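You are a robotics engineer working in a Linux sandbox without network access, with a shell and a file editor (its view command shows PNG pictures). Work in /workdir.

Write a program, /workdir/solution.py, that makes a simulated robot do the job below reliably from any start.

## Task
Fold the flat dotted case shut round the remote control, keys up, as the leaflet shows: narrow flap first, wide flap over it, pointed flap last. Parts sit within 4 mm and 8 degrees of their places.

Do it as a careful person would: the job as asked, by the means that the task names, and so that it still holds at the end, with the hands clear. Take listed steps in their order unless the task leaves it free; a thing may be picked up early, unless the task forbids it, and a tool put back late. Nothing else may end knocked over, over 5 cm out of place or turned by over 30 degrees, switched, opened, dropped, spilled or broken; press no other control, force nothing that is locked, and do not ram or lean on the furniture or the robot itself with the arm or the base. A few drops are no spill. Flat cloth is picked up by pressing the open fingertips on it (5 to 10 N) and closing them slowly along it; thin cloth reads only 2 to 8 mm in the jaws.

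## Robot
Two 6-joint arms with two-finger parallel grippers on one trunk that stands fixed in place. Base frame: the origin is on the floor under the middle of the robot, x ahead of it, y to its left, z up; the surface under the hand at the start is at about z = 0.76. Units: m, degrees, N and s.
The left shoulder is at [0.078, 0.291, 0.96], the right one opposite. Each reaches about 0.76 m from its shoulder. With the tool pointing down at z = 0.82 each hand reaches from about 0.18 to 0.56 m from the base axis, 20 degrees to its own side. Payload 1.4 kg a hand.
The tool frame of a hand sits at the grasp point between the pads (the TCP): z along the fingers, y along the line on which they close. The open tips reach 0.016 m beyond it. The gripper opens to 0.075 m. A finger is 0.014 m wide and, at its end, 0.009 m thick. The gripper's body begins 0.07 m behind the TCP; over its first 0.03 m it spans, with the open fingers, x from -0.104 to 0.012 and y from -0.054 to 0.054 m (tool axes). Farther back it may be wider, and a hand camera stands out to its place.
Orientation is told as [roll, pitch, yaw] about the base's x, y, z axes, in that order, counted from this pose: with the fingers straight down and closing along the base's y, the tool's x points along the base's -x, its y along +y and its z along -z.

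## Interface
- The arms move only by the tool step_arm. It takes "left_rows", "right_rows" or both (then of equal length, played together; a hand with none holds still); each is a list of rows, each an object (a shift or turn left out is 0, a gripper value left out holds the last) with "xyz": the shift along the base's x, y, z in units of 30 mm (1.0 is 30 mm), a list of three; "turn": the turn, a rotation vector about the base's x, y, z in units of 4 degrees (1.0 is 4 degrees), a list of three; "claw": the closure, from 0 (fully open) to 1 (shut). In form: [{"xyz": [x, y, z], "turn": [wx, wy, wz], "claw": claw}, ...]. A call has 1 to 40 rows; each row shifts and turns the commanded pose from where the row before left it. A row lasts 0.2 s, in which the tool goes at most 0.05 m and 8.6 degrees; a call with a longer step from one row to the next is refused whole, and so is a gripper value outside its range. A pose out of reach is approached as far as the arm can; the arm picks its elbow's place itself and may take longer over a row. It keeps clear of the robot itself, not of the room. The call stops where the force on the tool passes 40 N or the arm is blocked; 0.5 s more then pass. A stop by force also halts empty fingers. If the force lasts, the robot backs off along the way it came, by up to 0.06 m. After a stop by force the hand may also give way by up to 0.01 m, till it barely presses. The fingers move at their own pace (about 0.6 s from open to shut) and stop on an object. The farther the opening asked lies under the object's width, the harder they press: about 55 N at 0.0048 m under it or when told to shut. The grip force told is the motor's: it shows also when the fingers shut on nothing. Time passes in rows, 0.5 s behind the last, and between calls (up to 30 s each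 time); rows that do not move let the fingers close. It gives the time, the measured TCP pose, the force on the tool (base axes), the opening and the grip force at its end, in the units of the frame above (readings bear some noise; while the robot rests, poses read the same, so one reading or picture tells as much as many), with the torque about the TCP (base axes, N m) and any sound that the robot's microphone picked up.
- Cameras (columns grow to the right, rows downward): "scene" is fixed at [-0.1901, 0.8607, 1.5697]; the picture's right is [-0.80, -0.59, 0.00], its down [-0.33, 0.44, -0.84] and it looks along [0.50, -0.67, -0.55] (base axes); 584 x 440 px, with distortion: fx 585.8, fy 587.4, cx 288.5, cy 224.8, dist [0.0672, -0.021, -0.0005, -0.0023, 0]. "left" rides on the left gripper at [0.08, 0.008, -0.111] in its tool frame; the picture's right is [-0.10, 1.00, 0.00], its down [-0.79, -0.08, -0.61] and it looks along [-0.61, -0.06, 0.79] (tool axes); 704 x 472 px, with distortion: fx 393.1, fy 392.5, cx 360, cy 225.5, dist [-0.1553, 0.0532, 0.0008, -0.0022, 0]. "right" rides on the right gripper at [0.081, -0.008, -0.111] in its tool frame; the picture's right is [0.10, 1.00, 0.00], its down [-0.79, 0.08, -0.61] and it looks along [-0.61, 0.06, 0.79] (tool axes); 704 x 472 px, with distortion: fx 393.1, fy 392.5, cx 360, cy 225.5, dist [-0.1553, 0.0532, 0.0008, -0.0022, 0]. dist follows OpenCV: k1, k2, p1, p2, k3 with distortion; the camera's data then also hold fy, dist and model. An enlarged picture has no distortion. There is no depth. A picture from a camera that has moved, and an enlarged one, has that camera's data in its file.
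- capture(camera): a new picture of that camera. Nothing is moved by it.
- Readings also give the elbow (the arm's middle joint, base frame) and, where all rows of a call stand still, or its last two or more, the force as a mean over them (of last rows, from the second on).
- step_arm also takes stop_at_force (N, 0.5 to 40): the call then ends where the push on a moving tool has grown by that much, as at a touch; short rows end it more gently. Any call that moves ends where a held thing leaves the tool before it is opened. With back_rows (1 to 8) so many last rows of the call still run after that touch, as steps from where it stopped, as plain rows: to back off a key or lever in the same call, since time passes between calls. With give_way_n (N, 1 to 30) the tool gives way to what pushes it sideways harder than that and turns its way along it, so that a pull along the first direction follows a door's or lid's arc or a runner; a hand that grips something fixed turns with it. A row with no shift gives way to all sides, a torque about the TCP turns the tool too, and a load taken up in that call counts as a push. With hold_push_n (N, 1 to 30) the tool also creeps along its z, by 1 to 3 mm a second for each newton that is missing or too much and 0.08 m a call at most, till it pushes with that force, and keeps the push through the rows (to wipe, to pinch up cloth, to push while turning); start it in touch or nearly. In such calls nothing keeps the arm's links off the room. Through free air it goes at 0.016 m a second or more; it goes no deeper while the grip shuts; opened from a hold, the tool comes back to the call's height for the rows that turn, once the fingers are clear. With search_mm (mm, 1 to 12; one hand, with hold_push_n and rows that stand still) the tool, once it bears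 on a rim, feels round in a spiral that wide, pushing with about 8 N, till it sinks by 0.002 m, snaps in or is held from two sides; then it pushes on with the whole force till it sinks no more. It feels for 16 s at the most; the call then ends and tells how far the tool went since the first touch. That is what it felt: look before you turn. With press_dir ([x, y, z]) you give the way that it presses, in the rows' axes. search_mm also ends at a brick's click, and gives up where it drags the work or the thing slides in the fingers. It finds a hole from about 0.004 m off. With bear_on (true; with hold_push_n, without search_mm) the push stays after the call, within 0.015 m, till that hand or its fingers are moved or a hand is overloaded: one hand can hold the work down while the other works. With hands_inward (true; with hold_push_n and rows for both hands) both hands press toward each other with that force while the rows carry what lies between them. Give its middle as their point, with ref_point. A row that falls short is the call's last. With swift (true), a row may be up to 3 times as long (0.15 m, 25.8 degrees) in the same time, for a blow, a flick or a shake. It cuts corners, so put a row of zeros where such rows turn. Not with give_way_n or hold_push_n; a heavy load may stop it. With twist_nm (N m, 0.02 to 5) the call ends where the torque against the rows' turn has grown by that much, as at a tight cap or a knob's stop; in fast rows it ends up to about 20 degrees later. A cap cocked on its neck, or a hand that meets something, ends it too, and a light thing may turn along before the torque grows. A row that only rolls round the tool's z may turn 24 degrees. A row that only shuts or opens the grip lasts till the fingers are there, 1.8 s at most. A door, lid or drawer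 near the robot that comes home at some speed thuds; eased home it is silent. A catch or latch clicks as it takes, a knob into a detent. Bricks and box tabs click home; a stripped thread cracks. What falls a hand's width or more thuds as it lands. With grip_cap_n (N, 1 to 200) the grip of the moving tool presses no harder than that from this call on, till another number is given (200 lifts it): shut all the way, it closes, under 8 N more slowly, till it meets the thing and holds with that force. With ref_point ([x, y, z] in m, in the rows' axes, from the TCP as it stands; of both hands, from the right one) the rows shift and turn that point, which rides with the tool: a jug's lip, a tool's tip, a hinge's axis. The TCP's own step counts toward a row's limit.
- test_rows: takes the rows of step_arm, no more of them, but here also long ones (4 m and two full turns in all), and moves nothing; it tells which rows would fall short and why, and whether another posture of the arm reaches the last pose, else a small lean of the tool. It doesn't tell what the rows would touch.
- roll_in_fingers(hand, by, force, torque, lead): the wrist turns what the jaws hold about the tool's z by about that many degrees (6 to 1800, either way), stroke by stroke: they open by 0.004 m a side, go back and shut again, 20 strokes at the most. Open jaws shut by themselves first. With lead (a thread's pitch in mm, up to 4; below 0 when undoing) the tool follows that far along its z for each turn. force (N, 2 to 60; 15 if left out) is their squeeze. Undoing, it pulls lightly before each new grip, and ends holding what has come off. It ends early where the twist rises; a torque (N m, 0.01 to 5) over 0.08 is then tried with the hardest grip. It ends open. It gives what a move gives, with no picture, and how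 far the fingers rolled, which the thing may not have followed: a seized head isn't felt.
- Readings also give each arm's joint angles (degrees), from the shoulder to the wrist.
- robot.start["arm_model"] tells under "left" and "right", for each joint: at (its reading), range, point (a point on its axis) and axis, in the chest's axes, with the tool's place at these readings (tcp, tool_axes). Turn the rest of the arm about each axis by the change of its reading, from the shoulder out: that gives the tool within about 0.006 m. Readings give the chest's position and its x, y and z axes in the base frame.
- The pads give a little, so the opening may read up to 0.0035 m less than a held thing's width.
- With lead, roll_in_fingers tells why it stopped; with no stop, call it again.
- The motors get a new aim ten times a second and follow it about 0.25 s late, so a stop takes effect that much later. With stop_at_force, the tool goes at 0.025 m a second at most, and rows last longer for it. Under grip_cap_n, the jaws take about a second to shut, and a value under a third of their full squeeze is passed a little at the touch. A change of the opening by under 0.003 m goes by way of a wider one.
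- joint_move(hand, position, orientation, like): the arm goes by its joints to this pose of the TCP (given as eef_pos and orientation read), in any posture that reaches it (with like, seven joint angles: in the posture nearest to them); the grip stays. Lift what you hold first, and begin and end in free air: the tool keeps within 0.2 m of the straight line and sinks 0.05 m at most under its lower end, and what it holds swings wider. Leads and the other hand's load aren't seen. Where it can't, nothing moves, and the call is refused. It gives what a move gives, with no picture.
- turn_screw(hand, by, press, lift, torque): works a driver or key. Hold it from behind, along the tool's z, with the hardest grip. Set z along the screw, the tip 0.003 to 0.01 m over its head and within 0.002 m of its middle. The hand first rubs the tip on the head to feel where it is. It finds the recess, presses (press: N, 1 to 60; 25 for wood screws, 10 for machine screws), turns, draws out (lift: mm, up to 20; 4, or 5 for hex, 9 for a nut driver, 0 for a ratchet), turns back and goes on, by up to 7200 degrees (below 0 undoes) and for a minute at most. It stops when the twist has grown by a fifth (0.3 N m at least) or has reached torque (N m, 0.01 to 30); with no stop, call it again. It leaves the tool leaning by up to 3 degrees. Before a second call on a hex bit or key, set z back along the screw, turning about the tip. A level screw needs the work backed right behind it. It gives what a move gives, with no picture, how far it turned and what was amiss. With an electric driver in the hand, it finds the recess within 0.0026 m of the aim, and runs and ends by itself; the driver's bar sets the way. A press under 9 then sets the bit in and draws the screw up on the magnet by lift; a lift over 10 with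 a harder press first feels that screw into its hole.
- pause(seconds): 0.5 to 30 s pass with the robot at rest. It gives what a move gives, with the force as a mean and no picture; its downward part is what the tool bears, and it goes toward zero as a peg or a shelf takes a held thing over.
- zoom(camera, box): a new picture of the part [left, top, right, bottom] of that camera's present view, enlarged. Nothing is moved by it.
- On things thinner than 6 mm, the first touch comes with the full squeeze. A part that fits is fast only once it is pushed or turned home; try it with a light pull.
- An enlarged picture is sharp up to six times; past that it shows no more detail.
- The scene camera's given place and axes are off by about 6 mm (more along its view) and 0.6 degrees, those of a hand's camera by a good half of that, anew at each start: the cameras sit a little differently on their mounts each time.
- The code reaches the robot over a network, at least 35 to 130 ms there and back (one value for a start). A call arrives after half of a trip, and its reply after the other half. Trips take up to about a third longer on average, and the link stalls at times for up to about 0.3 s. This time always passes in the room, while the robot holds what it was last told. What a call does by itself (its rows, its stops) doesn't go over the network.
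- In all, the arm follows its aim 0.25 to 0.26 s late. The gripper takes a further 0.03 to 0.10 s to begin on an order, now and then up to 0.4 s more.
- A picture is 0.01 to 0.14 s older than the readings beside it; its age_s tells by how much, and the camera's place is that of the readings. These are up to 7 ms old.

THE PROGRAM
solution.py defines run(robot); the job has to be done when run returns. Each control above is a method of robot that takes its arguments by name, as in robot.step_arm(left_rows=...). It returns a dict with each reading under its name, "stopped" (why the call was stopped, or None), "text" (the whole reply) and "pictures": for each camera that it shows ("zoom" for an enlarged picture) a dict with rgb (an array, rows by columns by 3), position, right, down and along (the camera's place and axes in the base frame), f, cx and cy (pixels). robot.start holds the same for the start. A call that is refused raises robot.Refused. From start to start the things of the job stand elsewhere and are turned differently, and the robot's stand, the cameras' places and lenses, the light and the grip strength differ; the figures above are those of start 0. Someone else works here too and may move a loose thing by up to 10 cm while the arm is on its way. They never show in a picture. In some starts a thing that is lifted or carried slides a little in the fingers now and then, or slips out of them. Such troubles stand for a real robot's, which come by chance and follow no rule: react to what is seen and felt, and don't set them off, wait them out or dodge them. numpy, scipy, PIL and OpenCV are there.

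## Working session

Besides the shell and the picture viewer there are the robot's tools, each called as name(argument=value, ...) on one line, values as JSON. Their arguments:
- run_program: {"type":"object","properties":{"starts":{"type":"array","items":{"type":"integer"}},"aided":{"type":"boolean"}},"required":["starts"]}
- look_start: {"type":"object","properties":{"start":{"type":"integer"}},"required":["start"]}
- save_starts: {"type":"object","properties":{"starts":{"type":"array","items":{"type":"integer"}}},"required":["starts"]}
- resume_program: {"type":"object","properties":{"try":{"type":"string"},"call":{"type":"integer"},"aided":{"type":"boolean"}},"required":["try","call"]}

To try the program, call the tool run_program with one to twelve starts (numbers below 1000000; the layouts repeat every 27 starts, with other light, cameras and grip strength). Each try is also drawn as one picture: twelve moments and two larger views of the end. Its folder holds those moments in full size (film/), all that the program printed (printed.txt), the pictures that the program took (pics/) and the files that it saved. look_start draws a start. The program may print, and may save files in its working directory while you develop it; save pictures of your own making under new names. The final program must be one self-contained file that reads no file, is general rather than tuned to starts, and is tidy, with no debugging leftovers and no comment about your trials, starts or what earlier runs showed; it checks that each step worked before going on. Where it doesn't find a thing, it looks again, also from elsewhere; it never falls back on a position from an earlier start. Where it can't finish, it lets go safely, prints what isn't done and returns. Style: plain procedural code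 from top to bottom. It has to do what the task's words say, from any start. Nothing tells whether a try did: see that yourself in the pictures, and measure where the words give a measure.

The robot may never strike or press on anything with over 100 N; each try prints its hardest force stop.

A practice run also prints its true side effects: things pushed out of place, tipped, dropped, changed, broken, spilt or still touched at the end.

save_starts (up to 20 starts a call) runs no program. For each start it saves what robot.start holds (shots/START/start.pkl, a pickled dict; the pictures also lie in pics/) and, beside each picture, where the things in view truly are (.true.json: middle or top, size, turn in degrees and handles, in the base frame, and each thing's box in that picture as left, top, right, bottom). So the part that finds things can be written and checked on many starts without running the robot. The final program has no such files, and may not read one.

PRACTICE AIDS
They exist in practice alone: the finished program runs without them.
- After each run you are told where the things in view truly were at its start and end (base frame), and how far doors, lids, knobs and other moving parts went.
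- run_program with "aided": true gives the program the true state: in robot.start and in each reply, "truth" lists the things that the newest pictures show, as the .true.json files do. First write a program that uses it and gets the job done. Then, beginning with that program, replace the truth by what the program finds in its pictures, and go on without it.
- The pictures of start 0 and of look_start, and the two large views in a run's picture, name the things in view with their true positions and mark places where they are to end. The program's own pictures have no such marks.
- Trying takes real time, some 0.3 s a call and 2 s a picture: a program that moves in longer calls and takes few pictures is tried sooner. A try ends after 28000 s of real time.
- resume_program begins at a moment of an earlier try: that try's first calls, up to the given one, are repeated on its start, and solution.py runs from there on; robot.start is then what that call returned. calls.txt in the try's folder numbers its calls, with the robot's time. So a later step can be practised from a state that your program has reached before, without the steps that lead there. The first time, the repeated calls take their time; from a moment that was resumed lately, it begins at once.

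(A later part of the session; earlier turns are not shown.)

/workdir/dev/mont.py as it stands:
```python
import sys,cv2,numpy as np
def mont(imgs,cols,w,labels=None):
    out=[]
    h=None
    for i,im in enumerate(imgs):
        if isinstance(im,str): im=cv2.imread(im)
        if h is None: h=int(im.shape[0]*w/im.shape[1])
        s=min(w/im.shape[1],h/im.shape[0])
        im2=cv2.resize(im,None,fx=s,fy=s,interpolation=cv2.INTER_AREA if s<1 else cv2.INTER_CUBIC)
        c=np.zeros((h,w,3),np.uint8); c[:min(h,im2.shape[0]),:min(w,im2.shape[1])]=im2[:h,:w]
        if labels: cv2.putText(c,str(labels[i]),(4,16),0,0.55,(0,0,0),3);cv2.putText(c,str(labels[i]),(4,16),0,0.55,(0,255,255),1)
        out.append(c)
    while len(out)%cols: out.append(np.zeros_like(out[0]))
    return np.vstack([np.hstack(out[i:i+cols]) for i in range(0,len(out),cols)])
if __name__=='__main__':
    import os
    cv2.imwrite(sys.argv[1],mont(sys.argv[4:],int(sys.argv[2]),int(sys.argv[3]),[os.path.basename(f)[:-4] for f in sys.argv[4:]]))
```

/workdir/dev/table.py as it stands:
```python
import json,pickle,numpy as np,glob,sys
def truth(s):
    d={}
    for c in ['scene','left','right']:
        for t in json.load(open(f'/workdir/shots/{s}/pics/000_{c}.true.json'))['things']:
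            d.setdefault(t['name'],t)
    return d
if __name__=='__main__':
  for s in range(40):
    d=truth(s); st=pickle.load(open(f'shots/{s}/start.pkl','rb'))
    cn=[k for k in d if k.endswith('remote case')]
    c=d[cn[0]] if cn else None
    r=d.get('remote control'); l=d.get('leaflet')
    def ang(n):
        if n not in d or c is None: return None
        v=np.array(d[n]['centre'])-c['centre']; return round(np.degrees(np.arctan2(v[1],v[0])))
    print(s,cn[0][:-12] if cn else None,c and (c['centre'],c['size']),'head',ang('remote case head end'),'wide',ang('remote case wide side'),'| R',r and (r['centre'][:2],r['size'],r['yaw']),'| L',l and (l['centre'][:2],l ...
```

```bash
cd /workdir; d=$(ls -d runs/* | tail -1); cat $d/printed.txt | cut -c1-1200; ls $d/pics
```

```text
/workdir/runs/005_start4 ['.link', 'solution.py', 'printed.txt', 'pics']
{'stopped': None, 'time_s': 1.0, 'left_eef_pos': [0.3111, 0.1235, 0.9724], 'left_orientation': [0.1, -0.2, -0.1], 'left_force': [-0.1, 0.5, 0.4], 'left_mean force': [-0.03, 0.14, -0.2], 'left_moment': [-0.01, -0.02, 0.0], 'left_grip_width': 0.0751, 'left_gripper_force': 0.0, 'left_joint angles': [31.0, 15.6, 0.0, 88.6, 75.7, 90.2, 30.9], 'left_elbow': [0.1376, 0.254, 1.2139], 'right_eef_pos': [0.268, -0.4581, 0.9706], 'right_orientation': [-0.2, -0.3, -0.3], 'right_force': [-0.2, -0.4, -0.2], 'right_mean force': [-0.01, -0.01, 0.0], 'right_moment': [-0.02, 0.02, -0.02], 'right_grip_width': 0.075, 'right_gripper_force': 0.0, 'right_joint angles': [-32.1, 5.3, 0.0, 101.2, 73.2, 90.0, -31.9], 'right_elbow': [0.097, -0.3222, 1.2249], "left joints allow a turn about the tool's z of": [160.0, -90.0], 'chest position': [0.0001, 0.0001, 0.96], 'chest axes': [[1.0, 0.0, 0.0], [0.0, 1.0, 0.0], [0.0, 0.0, 1.0]]} [] ['red dotted remote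 case', 'remote control', 'remote case narrow flap', 'remote case narrow side', 'remote case wide flap', 'remote case wide side', 'remote case short end', 'yellow striped lining', 'pressing board', 'remote case head end', 'remote case pointed flap', 'leaflet', 'p
time_s: 1.0
left_eef_pos: [0.3111, 0.1235, 0.9724]
left_orientation: [0.1, -0.2, -0.1]
left_force: [-0.1, 0.5, 0.4]
left_mean force: [-0.03, 0.14, -0.2]
left_moment: [-0.01, -0.02, 0.0]
left_grip_width: 0.0751
left_gripper_force: 0.0
left_joint angles: [31.0, 15.6, 0.0, 88.6, 75.7, 90.2, 30.9]
left_elbow: [0.1376, 0.254, 1.2139]
right_eef_pos: [0.268, -0.4581, 0.9706]
right_orientation: [-0.2, -0.3, -0.3]
right_force: [-0.2, -0.4, -0.2]
right_mean force: [-0.01, -0.01, 0.0]
right_moment: [-0.02, 0.02, -0.02]
right_grip_width: 0.075
right_gripper_force: 0.0
right_joint angles: [-32.1, 5.3, 0.0, 101.2, 73.2, 90.0, -31.9]
right_elbow: [0.097, -0.3222, 1.2249]
left joints allow a turn about the tool's z of: [160.0, -90.0]
chest position: [0.0001, 0.0001, 0.96]
chest axes: [[1.0, 0.0, 0.0], [0.0, 1.0, 0.0], [0.0, 0.0, 1.0]]
2.0 [0.3111, 0.1235, 0.9724] [0.1, -0.2, -0.1] [0.5, 0.2, -0.4]
2.9 [0.3111, 0.1235, 0.9724] [0.1, -0.2, -0.1] [0.4, 0.3, -1.0]
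3.9 [0.3111, 0.1235, 0.9724] [0.1, -0.2, -0.1] [-0.1, 0.2, -0.5]
[1, 0, 0] 4.6 [0.3394, 0.1231, 0.9731] [0.0, -0.5, -0.1] [-1.8, 0.9, -0.5] [28.8, 21.0, 0.0, 81.1, 77.4, 90.2, 28.7]
[1, 0, 0] 5.4 [0.3693, 0.1232, 0.973] [0.1, -0.5, 0.0] [-1.7, 1.5, -0.3] [26.7, 27.5, 0.0, 71.9, 80.2, 90.3, 26.7]
[-1, 0, 0] 6.1 [0.3424, 0.1246, 0.9703] [0.3, 0.1, -0.2] [1.1, -0.6, 0.3] [28.4, 22.2, 0.0, 80.2, 77.9, 90.3, 28.2]
[-1, 0, 0] 6.9 [0.312, 0.1234, 0.971] [0.3, 0.0, -0.3] [1.3, -1.0, 0.9] [30.9, 16.1, 0.0, 88.2, 75.9, 90.2, 30.6]
[0, 1, 0] 7.6 [0.3104, 0.1518, 0.9701] [0.4, 0.1, 0.0] [1.2, -0.9, 0.3] [26.9, 12.8, 0.0, 92.6, 74.9, 90.3, 26.8]
[0, -1, 0] 8.4 [0.309, 0.1262, 0.9725] [0.1, -0.4, -0.2] [-1.2, 1.4, -1.3] [30.8, 14.8, 0.0, 89.5, 75.4, 90.2, 30.6]
[0, 0, -1] 9.2 [0.3116, 0.1233, 0.9454] [-0.2, -0.7, -0.2] [-0.5, 0.2, 0.9] [31.0, 15.6, 0.0, 94.5, 69.2, 90.2, 30.8]
[0, 0, -1] 9.9 [0.3115, 0.1229, 0.9167] [-0.2, -0.7, -0.2] [0.8, -0.1, -0.1] [31.0, 16.6, 0.0, 99.8, 62.8, 90.2, 30.8]
[0, 0, 1] 10.7 [0.3086, 0.1251, 0.9368] [0.7, 0.7, -0.2] [0.4, 0.4, -1.4] [31.0, 16.5, 0.0, 95.6, 68.8, 90.2, 30.7]
[0, 0, 1] 11.4 [0.3095, 0.1248, 0.9674] [0.5, 0.5, -0.2] [-0.7, 0.4, -0.8] [31.0, 16.0, 0.0, 89.2, 75.5, 90.2, 30.7]
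[0.1, 0, 0] 12.2 [0.3126, 0.1241, 0.9706] [0.2, -0.1, -0.1] [-0.3, 0.2, -0.7] [30.8, 16.1, 0.0, 88.3, 75.7, 90.2, 30.7]
[0.1, 0, 0] 12.9 [0.3149, 0.1235, 0.9731] [0.0, -0.5, 0.0] [-1.0, 0.1, -0.7] [30.7, 16.1, 0.0, 87.6, 75.8, 90.2, 30.7]
[0.1, 0, 0] 13.7 [0.3178, 0.1224, 0.9721] [0.0, -0.4, -0.1] [-1.1, 0.0, 0.1] [30.6, 16.8, 0.0, 86.9, 75.9, 90.2, 30.5]
[0, 0, 0.1] 14.4 [0.3178, 0.1223, 0.975] [0.0, -0.4, -0.1] [-0.8, -0.4, -0.1] [30.6, 16.8, 0.0, 86.3, 76.5, 90.2, 30.5]
[0, 0, 0.1] 15.2 [0.3179, 0.1224, 0.9783] [0.0, -0.4, -0.1] [-1.6, 0.0, -0.5] [30.6, 16.9, 0.0, 85.5, 77.3, 90.2, 30.5]
[0, 0, 0.1] 15.9 [0.3177, 0.1227, 0.9813] [0.0, -0.4, -0.1] [-1.4, 0.4, -0.6] [30.6, 16.9, 0.0, 84.8, 78.0, 90.2, 30.5]
[0, 0, -0.1] 16.7 [0.3186, 0.1221, 0.981] [-0.1, -0.6, -0.1] [0.3, -0.7, 0.0] [30.6, 16.9, 0.0, 84.8, 77.8, 90.2, 30.5]
[0, 0, -0.1] 17.4 [0.3196, 0.1221, 0.98] [-0.2, -0.8, -0.1] [0.2, -0.5, 0.8] [30.5, 16.9, 0.0, 85.0, 77.4, 90.2, 30.4]
[0, 0, -0.1] 18.2 [0.3197, 0.1219, 0.9767] [-0.1, -0.7, -0.1] [-0.2, -0.9, 0.4] [30.5, 17.0, 0.0, 85.7, 76.7, 90.2, 30.4]
[0, 0.1, 0] 18.9 [0.3196, 0.125, 0.974] [0.1, -0.3, -0.1] [0.7, -0.5, 0.1] [30.1, 17.0, 0.0, 86.4, 76.4, 90.2, 30.0]
[0, 0.1, 0] 19.7 [0.3196, 0.1279, 0.9727] [0.2, -0.1, -0.1] [0.5, -1.1, -0.3] [29.7, 16.9, 0.0, 86.7, 76.4, 90.2, 29.6]
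[0, 0.1, 0] 20.4 [0.3195, 0.131, 0.9703] [0.4, 0.2, 0.0] [1.0, -0.2, -0.5] [29.2, 16.9, 0.0, 87.4, 76.1, 90.2, 29.2]
{'stopped': None, 'time_s': 22.0, 'left_eef_pos': [0.3195, 0.1311, 0.9701], 'left_orientation': [0.4, 0.2, 0.0], 'left_force': [1.0, 0.3, 0.2], 'left_mean force': [0.79, -0.67, 0.05], 'left_moment': [-0.02, -0.03, 0.0], 'left_grip_width': 0.0751, 'left_gripper_force': 0.1, 'left_joint angles': [29.2, 16.9, 0.0, 87.4, 76.1, 90.2, 29.2], 'left_elbow': [0.1453, 0.2523, 1.212], 'right_eef_pos': [0.268, -0.4581, 0.9706], 'right_orientation': [-0.2, -0.3, -0.3], 'right_force': [0.6, 0.1, -0.2], 'right_mean force': [-0.16, 0.25, 0.03], 'right_moment': [0.04, 0.0, 0.03], 'right_grip_width': 0.075, 'right_gripper_force': 0.2, 'right_joint angles': [-32.1, 5.3, 0.0, 101.2, 73.2, 90.0, -31.9], 'right_elbow': [0.097, -0.3222, 1.2249], 'chest position': [0.0001, 0.0001, 0.96], 'chest axes': [[1.0, 0.0, 0.0], [0.0, 1.0, 0.0], [0.0, 0.0, 1.0]]} [] ['red dotted remote case', 'remote control', 'remote case narrow flap', 'remote case narrow side', 'remote case short end', 'remote case wide flap', 'remote case wide side', 'yellow striped lining', 'pressing board', 'remote case head end', 'remote case pointed flap', 'leaflet', 'presser foot', 'red dotted remote cover', 'sewing machine']
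{'stopped': None, 'left hand would fall short': 'row 1 (row 1: joint 4 at its end (1 is at the shoulder); short by 0.139 m and 0.0 degrees; no clear posture reaches the last pose from here; it does with the tool turned by [0.0, -30.0, 0.0] degrees about the base axes)'} [] ['red dotted remote case', 'remote control', 'remote case narrow flap', 'remote case narrow side', 'remote case short end', 'remote case wide flap', 'remote case wide side', 'yellow striped lining', 'pressing board', 'remote case head end', 'remote case pointed flap', 'leaflet', 'presser foot', 'red dotted remote cover', 'sewing machine']
left hand would fall short: row 1 (row 1: joint 4 at its end (1 is at the shoulder); short by 0.139 m and 0.0 degrees; no clear posture reaches the last pose from here; it does with the tool turned by [0.0, -30.0, 0.0] degrees about the base axes)
{'stopped': None, 'taken': ''} ['left'] ['red dotted remote case', 'remote control', 'remote case narrow flap', 'remote case narrow side', 'remote case short end', 'remote case wide flap', 'remote case wide side', 'yellow striped lining', 'pressing board', 'remote case head end', 'remote case pointed flap', 'leaflet', 'presser foot', 'red dotted remote cover', 'sewing machine']
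{'stopped': None, 'time_s': 23.2, 'left_eef_pos': [0.3018, 0.3004, 0.9496], 'left_orientation': [0.3, 0.1, 30.2], 'left_force': [0.9, -0.7, -0.6], 'left_moment': [0.01, -0.01, 0.01], 'left_grip_width': 0.0751, 'left_gripper_force': 0.1, 'left_joint angles': [-4.5, 2.5, 0.0, 109.0, 68.7, 90.2, 25.8], 'left_elbow': [0.0902, 0.3034, 1.2232], 'right_eef_pos': [0.2681, -0.458, 0.9706], 'right_orientation': [-0.2, -0.3, -0.3], 'right_force': [0.4, 0.4, -1.1], 'right_moment': [0.0, 0.0, 0.03], 'right_grip_width': 0.075, 'right_gripper_force': 0.0, 'right_joint angles': [-32.1, 5.3, 0.0, 101.2, 73.2, 90.0, -31.9], 'right_elbow': [0.097, -0.3222, 1.2249], 'chest position': [0.0001, 0.0001, 0.96], 'chest axes': [[1.0, 0.0001, 0.0], [-0.0001, 1.0, 0.0], [0.0, 0.0, 1.0]]} [] ['red dotted remote case', 'remote control', 'yellow striped lining', 'remote case short end', 'pressing board', 'remote case narrow flap', 'remote case narrow side', 'remote case wide side', 'remote case wide flap', 'leaflet', 'remote case head end', 'remote case pointed flap', 'presser foot', 'red dotted remote cover', 'sewing machine']
000_left.json
000_left.png
000_right.json
000_right.png
000_scene.json
000_scene.png
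033_left.json
033_left.png
```

```bash
cd /workdir; python3 - <<'E'
import sys; sys.path.insert(0,'dev')
from table import *
o=[]
for s in range(40):
    d=truth(s)
    o.append((s,[d.get('remote case '+n,{}).get('now') for n in ['wide side','narrow side','head end']]))
print([x for x in o if x[1][0]])
st=pickle.load(open('shots/1/start.pkl','rb'))
for s in [0,1,2,3,4,5]:
    st=pickle.load(open(f'shots/{s}/start.pkl','rb'))
    for c,p in st['pictures'].items(): print(s,c,p['rgb'].shape,p['f'],p['cx'],p['cy'],p['dist'])
# fit zero-pose model
from scipy.spatial.transform import Rotation as R
for s in [0,1,2]:
  st=pickle.load(open(f'shots/{s}/start.pkl','rb'))
  for h in ['left','right']:
    m=st['arm_model'][h]
    P=np.array(m['point']);A=np.array(m['axis']);q=np.radians(m['at']);t=np.array(m['tcp']);T=np.array(m['tool_axes']).T
    for j in range(7):
        if j==2: continue
        r=R.from_rotvec(-A[j]*q[j]).as_matrix()
        P[j+1:]=(P[j+1:]-P[j])@r.T+P[j];A[j+1:]=A[j+1:]@r.T;t=r@(t-P[j])+P[j];T=r@T
    if s==0: print(h,P.round(4).tolist(),A.round(3).tolist(),t.round(4),T.round(3).tolist())
    else: print(h,t.round(4))
E
```

```text
[(0, [12.7, 13.1, 13.5]), (1, [12.7, 13.1, 13.5]), (3, [12.7, 13.1, 13.5]), (4, [13.7, 13.8, 13.9]), (5, [13.7, 13.8, 13.9]), (6, [12.7, 13.1, 13.5]), (10, [13.7, 13.8, 13.9]), (11, [12.7, 13.1, 13.5]), (12, [13.7, 13.8, 13.9]), (13, [12.7, 13.1, 13.5]), (14, [12.7, 13.1, 13.5]), (16, [12.7, 13.1, 13.5]), (17, [12.7, 13.1, 13.5]), (18, [13.7, 13.8, 13.9]), (19, [12.7, 13.1, 13.5]), (20, [12.7, 13.1, 13.5]), (21, [13.7, 13.8, 13.9]), (23, [12.7, 13.1, 13.5]), (24, [12.7, 13.1, None]), (26, [13.7, 13.8, 13.9]), (27, [12.7, 13.1, 13.5]), (28, [12.7, 13.1, 13.5]), (31, [13.7, 13.8, 13.9]), (33, [12.7, 13.1, 13.5]), (35, [12.7, 13.1,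 13.5]), (37, [13.7, 13.8, 13.9]), (38, [12.7, 13.1, 13.5]), (39, [13.7, 13.8, 13.9])]
0 scene (440, 584, 3) 585.8 288.5 224.8 [ 0.0672 -0.021  -0.0005 -0.0023  0.    ]
0 right (472, 704, 3) 393.1 360.0 225.5 [-0.1553  0.0532  0.0008 -0.0022  0.    ]
0 left (472, 704, 3) 393.1 360.0 225.5 [-0.1553  0.0532  0.0008 -0.0022  0.    ]
1 scene (440, 584, 3) 585.8 288.5 224.8 [ 0.0672 -0.021  -0.0005 -0.0023  0.    ]
1 right (472, 704, 3) 393.1 360.0 225.5 [-0.1553  0.0532  0.0008 -0.0022  0.    ]
1 left (472, 704, 3) 393.1 360.0 225.5 [-0.1553  0.0532  0.0008 -0.0022  0.    ]
2 scene (440, 584, 3) 585.8 288.5 224.8 [ 0.0672 -0.021  -0.0005 -0.0023  0.    ]
2 right (472, 704, 3) 393.1 360.0 225.5 [-0.1553  0.0532  0.0008 -0.0022  0.    ]
2 left (472, 704, 3) 393.1 360.0 225.5 [-0.1553  0.0532  0.0008 -0.0022  0.    ]
3 scene (440, 584, 3) 585.8 288.5 224.8 [ 0.0672 -0.021  -0.0005 -0.0023  0.    ]
3 right (472, 704, 3) 393.1 360.0 225.5 [-0.1553  0.0532  0.0008 -0.0022  0.    ]
3 left (472, 704, 3) 393.1 360.0 225.5 [-0.1553  0.0532  0.0008 -0.0022  0.    ]
4 scene (440, 584, 3) 541.3 288.5 224.8 [ 0.0672 -0.021  -0.0005 -0.0023  0.    ]
4 right (472, 704, 3) 393.1 360.0 225.5 [-0.1553  0.0532  0.0008 -0.0022  0.    ]
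4 left (472, 704, 3) 393.1 360.0 225.5 [-0.1553  0.0532  0.0008 -0.0022  0.    ]
5 scene (440, 584, 3) 534.3 288.5 224.8 [ 0.0672 -0.021  -0.0005 -0.0023  0.    ]
5 right (472, 704, 3) 393.1 360.0 225.5 [-0.1553  0.0532  0.0008 -0.0022  0.    ]
5 left (472, 704, 3) 393.1 360.0 225.5 [-0.1553  0.0532  0.0008 -0.0022  0.    ]
left [[0.06, 0.3, -0.0409], [0.08, 0.2999, 0.0], [0.08, 0.2999, 0.0], [0.08, 0.3, 0.264], [0.02, 0.2999, 0.5091], [-0.0195, 0.3, 0.583], [0.0201, 0.2647, 0.5831]] [[0.0, 0.0, -1.0], [-0.0, 1.0, 0.0], [0.0, 0.0, 0.0], [-0.0, 1.0, 0.0], [-0.0, 1.0, -0.0], [-1.0, -0.0, 0.0], [-0.0, 1.0, 0.0]] [0.0641 0.1337 0.5831] [[1.0, 0.0, 0.0], [0.0, -0.0, -1.0], [-0.0, 1.0, -0.0]]
right [[0.06, -0.3, -0.0409], [0.08, -0.3, 0.0], [0.08, -0.3, 0.0], [0.08, -0.3, 0.264], [0.02, -0.3, 0.509], [-0.0195, -0.3, 0.583], [0.02, -0.2647, 0.583]] [[0.0, 0.0, 1.0], [-0.0, 1.0, 0.0], [0.0, 0.0, 0.0], [-0.0, 1.0, -0.0], [-0.0, 1.0, -0.0], [1.0, 0.0, 0.0], [-0.0, 1.0, 0.0]] [ 0.064  -0.1337  0.583 ] [[1.0, 0.0, -0.0], [0.0, -0.0, 1.0], [0.0, -1.0, 0.0]]
left [0.064  0.1337 0.583 ]
right [ 0.0639 -0.1337  0.583 ]
left [0.0641 0.1336 0.583 ]
right [ 0.0641 -0.1337  0.5829]
```

```bash
cd /workdir; python3 dev/mont.py pics/a.png 2 800 runs/004_start1/pics/011_zoom.png runs/004_start1/pics/012_zoom.png shots/4/pics/000_left.png runs/005_start4/pics/033_left.png
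```

```text
(no output)
```

View /workdir/pics/a.png

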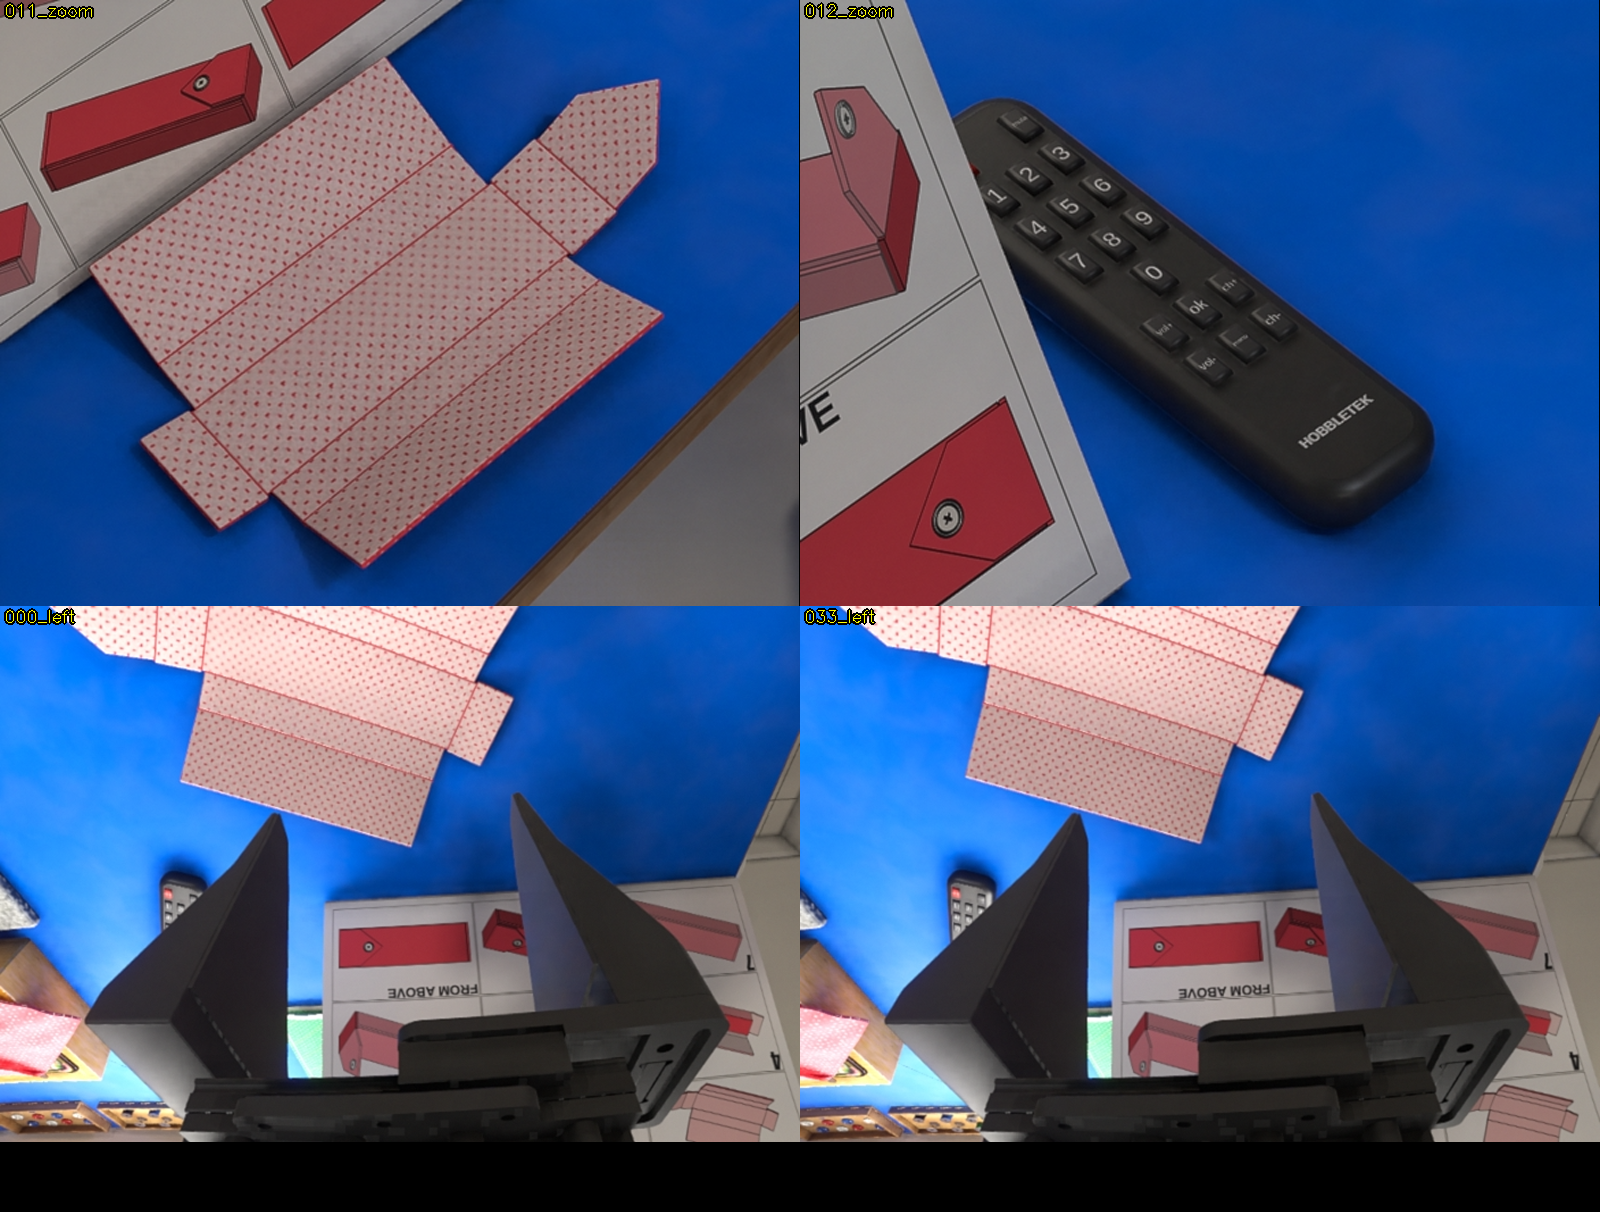

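```bash
cd /workdir; cat > dev/lib.py <<'E'
import numpy as np, cv2, pickle, os, json
from scipy.spatial.transform import Rotation as Rot
np.set_printoptions(precision=4,suppress=True,linewidth=200)
R0=np.diag([-1.,1,-1])
def rv(v): return Rot.from_rotvec(v).as_matrix()
def rz(d): return rv([0,0,np.radians(d)])
def ry(d): return rv([0,np.radians(d),0])
def rx(d): return rv([np.radians(d),0,0])
def ori2R(o): return Rot.from_euler('xyz',o,degrees=True).as_matrix()@R0
def R2ori(R): return Rot.from_matrix(R@R0.T).as_euler('xyz',degrees=True)
def unit(v): v=np.asarray(v,float); return v/np.linalg.norm(v)
def wrap(a): return (a+180)%360-180
LO=np.array([-148,-88,2,-88,2,-118.]);HI=np.array([173,118,175,88,178,118.])
def ik(hand,p,R):
    s=1 if hand=='left' else -1
    W=p-0.1663*R[:,2]-0.044*R[:,0]-np.array([0.06,0.3*s,0.96])
    az=np.arctan2(W[1],W[0]); e=np.array([np.cos(az),np.sin(az),0]); n=np.array([-e[1],e[0],0])
    z=R[:,2]; pit=np.arctan2(z@e,z[2])%(2*np.pi)
    r=W@e-0.02-0.074*np.sin(pit); h=W[2]-0.074*np.cos(pit)
    a,b=0.264,0.25224; D=np.hypot(r,h)
    c=(D*D-a*a-b*b)/(2*a*b)
    if abs(c)>1: return None
    el=np.arccos(c); q2=np.arctan2(r,h)-np.arctan2(b*np.sin(el),a+b*c); q4=el+np.radians(13.76)
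    q5=pit-q2-q4
    q6=np.pi/2+s*np.arcsin(z@n)
    k=np.cos(pit)*e-np.sin(pit)*np.array([0,0,1.])
    q7=-s*np.arctan2(np.cross(k,R[:,0])@z,k@R[:,0])
    return np.degrees([-s*az,q2,q4,q5,q6,q7])
def margin(hand,p,R):
    q=ik(hand,p,R)
    if q is None: return -99
    lo=LO.copy(); lo[2]=14
    return min((q-lo).min(),(HI-q).min())
class Bot:
    def __init__(s,robot,cmd=None):
        s.r=robot; s.last=robot.start; s.f=open('log.txt','w'); s.n=0
        s.cmd={h:s.meas(h) for h in('left','right')}
        s.truth={}; s.upd(robot.start); s.pics=[]
    def log(s,*a): print(*a,file=s.f,flush=True)
    def upd(s,r):
        if 'left_eef_pos' in r: s.last=r
        for t in r.get('truth',[]): s.truth[t['name']]=t
        return r
    def meas(s,h): return np.array(s.last[h+'_eef_pos']),ori2R(s.last[h+'_orientation'])
    def rows(s,h,way,step=0.03,turn=7,n=None):
        out=[];p,R=s.cmd[h]
        for w in way:
            p2=p if w[0] is None else np.asarray(w[0],float);R2=R if w[1] is None else w[1]
            v=np.degrees(Rot.from_matrix(R2@R.T).as_rotvec())
            k=n or max(1,int(np.ceil(max(np.linalg.norm(p2-p)/step,np.linalg.norm(v)/turn))))
            for i in range(k):
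                row={'xyz':((p2-p)/k/0.03).tolist(),'turn':(v/k/4).tolist()}
                if len(w)>2 and w[2] is not None: row['claw']=float(w[2])
                out.append(row)
            p,R=p2,R2
        s.cmd[h]=(p,R);return out
    def go(s,h,p=None,R=None,claw=None,step=0.03,turn=7,way=None,n=None,**kw):
        rows=s.rows(h,way or [(p,R,claw)],step,turn,n)
        for i in range(0,len(rows),40):
            r=s.upd(s.r.step_arm(**{h+'_rows':rows[i:i+40]},**kw)); s.n+=1
            ex=[l for l in r['text'].split('\n') if not l.startswith(('time_s','left_','right_','chest')) and 'joints allow' not in l]
            if ex: s.log('  !',ex)
            if r['stopped']:
                s.cmd[h]=s.meas(h); break
        return r
    def cap(s,c):
        r=s.upd(s.r.capture(camera=c)); s.n+=1; p=r['pictures'][c]; s.keep(c,p); return p
    def zoom(s,c,box):
        r=s.upd(s.r.zoom(camera=c,box=[int(b) for b in box])); s.n+=1; p=r['pictures']['zoom']; s.keep(c+'z',p); return p
    def keep(s,c,p):
        pickle.dump(dict(cam=c,pic=p,last={k:v for k,v in s.last.items() if k not in('pictures','truth')},truth=dict(s.truth)),open(f'p{s.n:03d}_{c}.pkl','wb'))
    def shot(s,P,w=0.15):
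        c=s.r.start['pictures'].get('scene') or s.scene
        u=proj(c,np.array([P]))[0]; d=w*c['f']/np.linalg.norm(P-c['position'])
        return s.zoom('scene',[max(0,u[0]-d),max(0,u[1]-d*.75),min(584,u[0]+d),min(440,u[1]+d*.75)])
    def case(s):
        t=s.truth['red dotted remote case']; c=np.array(t['centre']); a=np.array(s.truth['remote case wide side']['pivot'])-c
        y=np.degrees(np.arctan2(a[1],a[0]))-90
        y=t['yaw']+(180 if abs(wrap(y-t['yaw']))>90 else 0)
        return c*[1,1,0]+[0,0,0.76],wrap(y)
    def state(s,h=None):
        g=lambda n:s.truth.get('remote case '+n,{}).get('now')
        t=s.truth['red dotted remote case'];r=s.truth.get('remote control',{})
        o=f"#{s.n} N {g('narrow side')} {g('narrow flap')} W {g('wide side')} {g('wide flap')} H {g('head end')} {g('pointed flap')} S {g('short end')} case {t['centre']} {t['yaw']} t{t['tilt']} rem {r.get('centre')} {r.get('yaw')} t{r.get('tilt')}"
        if h: o+=f" | {s.last[h+'_eef_pos']} F {s.last[h+'_force']} w {s.last[h+'_grip_width']}"
        return o
def camR(c): return np.array([c['right'],c['down'],c['along']]).T
def proj(c,P):
    X=(np.asarray(P)-c['position'])@camR(c); x=X[:,0]/X[:,2];y=X[:,1]/X[:,2]
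    if 'dist' in c:
        k1,k2,p1,p2,k3=c['dist'];r=x*x+y*y;g=1+k1*r+k2*r*r+k3*r**3
        x,y=x*g+2*p1*x*y+p2*(r+2*x*x),y*g+p1*(r+2*y*y)+2*p2*x*y
    return np.c_[c['f']*x+c['cx'],c.get('fy',c['f'])*y+c['cy']]
E
python3 - <<'E'
import sys; sys.path.insert(0,'dev')
from lib import *
for s in [0,1,6]:
    st=pickle.load(open(f'shots/{s}/start.pkl','rb'))
    for h in['left','right']: print(ik(h,np.array(st[h+'_eef_pos']),ori2R(st[h+'_orientation'])).round(1),st[h+'_joint angles'])
E
cat > solution.py <<'E'
import sys; sys.path.insert(0,'/workdir/dev')
from lib import *
def run(robot):
    b=Bot(robot); c=robot.start['pictures']['scene']
    P=np.array([0.40,0.25,1.0]); a=unit(P-c['position'])
    b.go('right',[0.3,-0.4,1.0])
    az=np.degrees(np.arctan2(a[1],a[0]))
    z=-unit(np.array([0,0,1.])-a*a[2])
    for claw in [0,1]:
      for x in [a,np.cross(z,a)*np.sign(-np.cross(z,a)[0])]:
        R=np.c_[x,np.cross(z,x),z]
        b.log(ik('left',P,R))
        b.go('left',P,R,claw); b.go('left',n=4); b.log(ik('left',*b.meas('left')),b.last['left_joint angles'])
        b.shot(P-0.05*z-0.03*x,0.12)
E
```

```text
[28.2 10.9 94.3 75.  90.1 28.2] [28.2, 10.9, 0.0, 94.3, 75.0, 90.1, 28.2]
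[-31.3   5.3 101.1  73.6  90.4 -31.1] [-31.3, 5.2, 0.0, 101.1, 73.5, 90.5, -31.0]
[-36.8   4.6 101.7  73.4  90.5 -36.7] [-36.8, 4.5, 0.0, 101.8, 73.3, 90.5, -36.7]
[30.  14.3 81.1 84.3 90.1 29.8] [30.1, 14.3, 0.0, 81.0, 84.3, 90.2, 29.9]
[45.1 18.9 83.7 77.  90.2 44.9] [45.2, 18.9, 0.0, 83.8, 77.0, 90.2, 45.0]
[ 6.6  9.2 96.  74.3 89.6  6.6] [6.6, 9.3, 0.0, 95.9, 74.4, 89.6, 6.6]
```

run_program(starts=[25])

```text
start 25: the program ran to its end; ended at 20 s after 13 calls; force stops 0; side effects: none; picture: runs/006_start25/film.png
truly, at the start (base frame, m): red dotted remote case middle [0.484, -0.003, 0.762], turned 56.0 degrees; remote control middle [0.561, -0.341, 0.769], turned -118.0 degrees; needle bar middle [0.359, -0.556, 0.955], slid to 0.0 (shut -0.001, open 0.028); presser foot middle [0.369, -0.567, 0.896], slid to 0.0022 (shut 0.0, open 0.011); sewing machine middle [0.259, -0.679, 0.913], turned to -0.0 degrees (shut 0.0, open 48.0); stitch length lever middle [0.161, -0.686, 0.908], slid to 0.027 (shut 0.0, open 0.041); presser foot lever middle [0.399, -0.6, 0.924], turned to -0.0 degrees (shut 0.0, open 70.0); thread tension nut middle [0.411, -0.566, 0.912], turned to 120.0 degrees (shut 0.0, open 240.0); red dotted remote cover middle [0.396, -0.536, 0.831]; bed latch middle [0.124, -0.659, 0.83], turned to 0.0 degrees (shut 0.0, open 90.0); yellow striped lining middle [0.131, -0.405, 0.78]; pressing board middle [0.131, -0.4, 0.768], turned -135.0 degrees; sewing machine base middle [0.268, -0.658, 0.792], turned -135.0 degrees; accessory box lid middle [0.12, -0.796, 0.827], turned to -0.0 degrees (shut 0.0, open 125.0); remote case wide flap middle [0.419, 0.041, 0.78], turned to 13.9 degrees (shut 90.0, open 0.0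); remote case pointed flap middle [0.565, 0.117, 0.78], turned to 14.0 degrees (shut 90.0, open 0.0)
truly, at the end (base frame, m): red dotted remote case middle [0.484, -0.003, 0.762], turned 56.0 degrees; remote control middle [0.561, -0.341, 0.769], turned -118.0 degrees; needle bar middle [0.359, -0.556, 0.955], slid to 0.0 (shut -0.001, open 0.028); foot pressure screw middle [0.371, -0.568, 1.018], turned to 120.0 degrees (shut 0.0, open 240.0); take-up lever middle [0.38, -0.572, 0.987], slid to 0.0 (shut -0.001, open 0.04); presser foot middle [0.369, -0.567, 0.896], slid to 0.0022 (shut 0.0, open 0.011); thread tension nut middle [0.411, -0.566, 0.912], turned to 120.0 degrees (shut 0.0, open 240.0); presser foot lever middle [0.399, -0.6, 0.924], turned to -0.0 degrees (shut 0.0, open 70.0); red dotted remote cover middle [0.396, -0.536, 0.831]; yellow striped lining middle [0.131, -0.405, 0.78]; pressing board middle [0.131, -0.4, 0.768], turned -135.0 degrees; sewing machine middle [0.259, -0.679, 0.913], turned to -0.0 degrees (shut 0.0, open 48.0); remote case pointed flap middle [0.565, 0.117, 0.78], turned to 14.0 degrees (shut 90.0, open 0.0); remote case wide flap middle [0.419, 0.041, 0.78], turned to 13.9 degrees (shut 90.0, open 0.0); remote case head end middle [0.544, 0.087, 0.765], turned to 13.5 degrees (shut 90.0, open 0.0); remote case wide side middle [0.45, 0.02, 0.765], turned to 12.7 degrees (shut 90.0, open 0.0)
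truly, parts that move: needle bar slides from -1 (shut) to 28 (open) mm: 0 at the start, 0 to 0 on the way, 0 at the end; presser foot slides from 0 (shut) to 11 (open) mm: 2.2 at the start, 2.2 to 2.2 on the way, 2.2 at the end; sewing machine turns from 0 (shut) to 48 (open) degrees: -0 at the start, -0 to -0 on the way, -0 at the end; stitch length lever slides from 0 (shut) to 41 (open) mm: 27 at the start, 27 to 27 on the way, 27 at the end; presser foot lever turns from 0 (shut) to 70 (open) degrees: -0 at the start, -0 to -0 on the way, -0 at the end; thread tension nut turns from 0 (shut) to 240 (open) degrees: 120 at the start, 120 to 120 on the way, 120 at the end; bed latch turns from 0 (shut) to 90 (open) degrees: 0 at the start, 0 to 0 on the way, 0 at the end; accessory box lid turns from 0 (shut) to 125 (open) degrees: -0 at the start, -0 to -0 on the way, -0 at the end
```

```bash
cd /workdir; d=$(ls -d runs/* | tail -1); cat $d/log.txt | cut -c1-300; python3 dev/mont.py pics/a.png 2 700 $d/pics/*zoom.png
```

```text
[ 31.7205  -2.8859 119.7441  35.2647 155.8851  59.906 ]
[ 31.5974  -3.0846 119.9528  35.8079 155.4072  60.1954] [31.6, -3.1, 0.0, 119.9, 35.8, 155.4, 60.2]
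[ 36.0198  10.5111 114.0086  36.8041 157.5902 -20.0839]
[ 35.7745  10.0977 113.8645  36.7988 157.2669 -20.082 ] [35.8, 10.1, 0.0, 113.9, 36.7, 157.3, -20.1]
[ 31.7205  -2.8859 119.7441  35.2647 155.8851  59.906 ]
[ 31.8944  -2.5928 119.6428  35.4978 156.0835  59.5803] [31.9, -2.5, 0.0, 119.6, 35.6, 156.1, 59.6]
[ 36.0198  10.5111 114.0086  36.8041 157.5902 -20.0839]
[ 35.6614   9.9802 113.7933  36.6455 157.1102 -20.2525] [35.7, 10.0, 0.0, 113.8, 36.6, 157.1, -20.3]
```

View /workdir/pics/a.png

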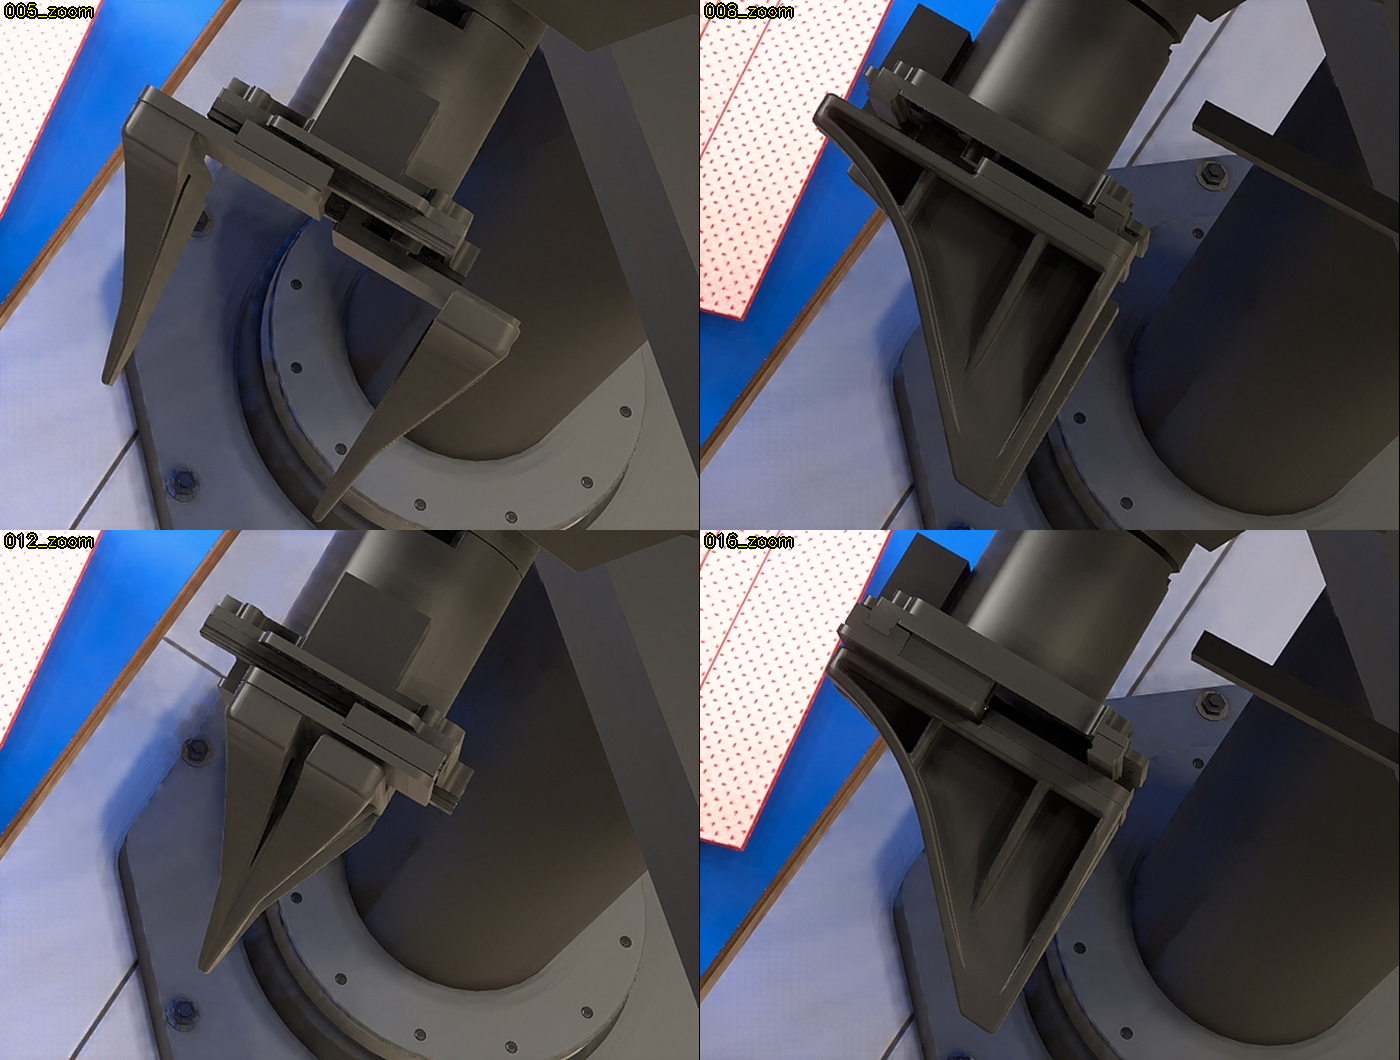

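```bash
cd /workdir; cat > solution.py <<'E'
import sys; sys.path.insert(0,'/workdir/dev')
from lib import *
def run(robot):
    b=Bot(robot)
    b.go('left',[0.25,0.35,0.98])
    rem=b.truth['remote control']; P=np.array(rem['centre']); y=wrap(rem['yaw']-90)
    C,cy=b.case(); b.log(C,cy)
    T=ry(-20)@R0
    R=rz(y)@T
    P[2]=0.780
    b.log(ik('right',P,R))
    b.go('right',way=[([0.35,-0.3,0.97],None),(P+[0,0,0.07],R)]); b.cap('right')
    b.go('right',P,step=0.015); b.log(b.state('right')); b.cap('right')
    b.go('right',claw=1,n=6,grip_cap_n=20); b.log(b.state('right'))
    b.go('right',P+[0,0,0.07],step=0.015); b.log(b.state('right'))
    R=rz(cy+180)@T; Q=C+[0,0,0.025]
    b.go('right',Q+[0,0,0.07],R); b.log(b.state('right')); b.cap('right')
    b.go('right',Q+[0,0,0.015],step=0.015); b.log(b.state('right'))
    for i in range(2):
        e=C-np.array(b.truth['remote control']['centre']); e[2]=0; Q=Q+e
        R=rz(wrap(2*(cy+90-b.truth['remote control']['yaw']))/2)@R
        b.go('right',Q+[0,0,0.015],R); b.log(b.state('right'))
    b.go('right',Q+[0,0,-0.003],step=0.005); b.log(b.state('right')); b.cap('right')
    b.go('right',claw=0.25,n=3); b.log(b.state('right'))
    b.go('right',Q+[0,0,0.1],step=0.015); b.log(b.state('right'))
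    b.go('right',[0.28,-0.3,0.95],R0)
    b.shot(C); b.log(b.state('right'))
    M=rz(cy); W=lambda u,v,z:C+M@[u,v,z]
    R=rz(cy+90)@R0   # tool x = -(v dir)
    b.go('left',W(0,-0.115,0.1),R,1)
    b.go('left',W(0,-0.115,0.026),step=0.015); b.cap('left')
    for v in np.arange(-0.105,-0.03,0.01):
        b.go('left',W(0,v,0.026),step=0.005); b.log(round(v,3),b.state('left'))
    b.shot(C)
    b.go('left',W(0,-0.115,0.026),step=0.01); b.log(b.state('left'))
    b.shot(C)
E
```

```text
(no output)
```

run_program(starts=[4], aided=true)

```text
start 4: the program ran to its end; ended at 42 s after 32 calls; force stops 0; side effects: none; picture: runs/007_start4/film.png
truly, at the start (base frame, m): red dotted remote case middle [0.312, 0.081, 0.762], turned -116.0 degrees; remote control middle [0.551, -0.135, 0.769], turned 65.0 degrees; remote case narrow flap middle [0.249, 0.112, 0.778], turned to 14.0 degrees (shut 90.0, open 0.0); remote case narrow side middle [0.277, 0.098, 0.765], turned to 13.8 degrees (shut 90.0, open 0.0); remote case wide flap middle [0.382, 0.047, 0.781], turned to 14.0 degrees (shut 90.0, open 0.0); remote case wide side middle [0.348, 0.064, 0.765], turned to 13.7 degrees (shut 90.0, open 0.0); remote case short end middle [0.358, 0.177, 0.765], turned to 14.0 degrees (shut 90.0, open 0.0); yellow striped lining middle [0.38, -0.48, 0.78]; pressing board middle [0.376, -0.476, 0.768], turned -90.0 degrees; remote case head end middle [0.264, -0.016, 0.765], turned to 13.9 degrees (shut 90.0, open 0.0); remote case pointed flap middle [0.248, -0.049, 0.781], turned to 14.0 degrees (shut 90.0, open 0.0); leaflet middle [0.627, 0.232, 0.893], turned -92.0 degrees; presser foot middle [0.661, -0.44, 0.896], slid to 0.0022 (shut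 0.0, open 0.011); red dotted remote cover middle [0.659, -0.399, 0.831]; sewing machine middle [0.663, -0.597, 0.913], turned to -0.0 degrees (shut 0.0, open 48.0)
truly, at the end (base frame, m): red dotted remote case middle [0.365, 0.055, 0.762], turned -116.0 degrees; remote control middle [0.367, 0.057, 0.772], turned 154.0 degrees; remote case narrow flap middle [0.301, 0.087, 0.769], turned to 19.1 degrees (shut 90.0, open 0.0); remote case narrow side middle [0.33, 0.072, 0.762], turned to -0.0 degrees (shut 90.0, open 0.0); remote case short end middle [0.412, 0.151, 0.765], turned to 14.0 degrees (shut 90.0, open 0.0); remote case head end middle [0.316, -0.042, 0.764], turned to 9.8 degrees (shut 90.0, open 0.0); remote case wide side middle [0.401, 0.037, 0.762], turned to 0.0 degrees (shut 90.0, open 0.0); remote case pointed flap middle [0.299, -0.076, 0.777], turned to 13.9 degrees (shut 90.0, open 0.0); remote case wide flap middle [0.437, 0.019, 0.768], turned to 13.3 degrees (shut 90.0, open 0.0); yellow striped lining middle [0.38, -0.48, 0.78]; pressing board middle [0.376, -0.476, 0.768], turned -90.0 degrees; red dotted remote cover middle [0.659, -0.399, 0.831]; presser foot middle [0.661, -0.44, 0.896], slid to 0.0022 (shut 0.0, open 0.011); leaflet middle [0.627, 0.232, 0.893], turned -92.0 degrees
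truly, parts that move: remote case narrow flap turns from 90 (shut) to 0 (open) degrees: 14 at the start, 12.9 to 23.2 on the way, 19.1 at the end; remote case narrow side turns from 90 (shut) to 0 (open) degrees: 13.8 at the start, -0 to 13.8 on the way, -0 at the end; remote case wide flap turns from 90 (shut) to 0 (open) degrees: 14 at the start, 13.3 to 14 on the way, 13.3 at the end; remote case wide side turns from 90 (shut) to 0 (open) degrees: 13.7 at the start, 0 to 13.7 on the way, 0 at the end; remote case short end turns from 90 (shut) to 0 (open) degrees: 14 at the start, 14 to 14 on the way, 14 at the end; remote case head end turns from 90 (shut) to 0 (open) degrees: 13.9 at the start, 9.8 to 13.9 on the way, 9.8 at the end; remote case pointed flap turns from 90 (shut) to 0 (open) degrees: 14 at the start, 13.9 to 14 on the way, 13.9 at the end; presser foot slides from 0 (shut) to 11 (open) mm: 2.2 at the start, 2.2 to 2.2 on the way, 2.2 at the end
```

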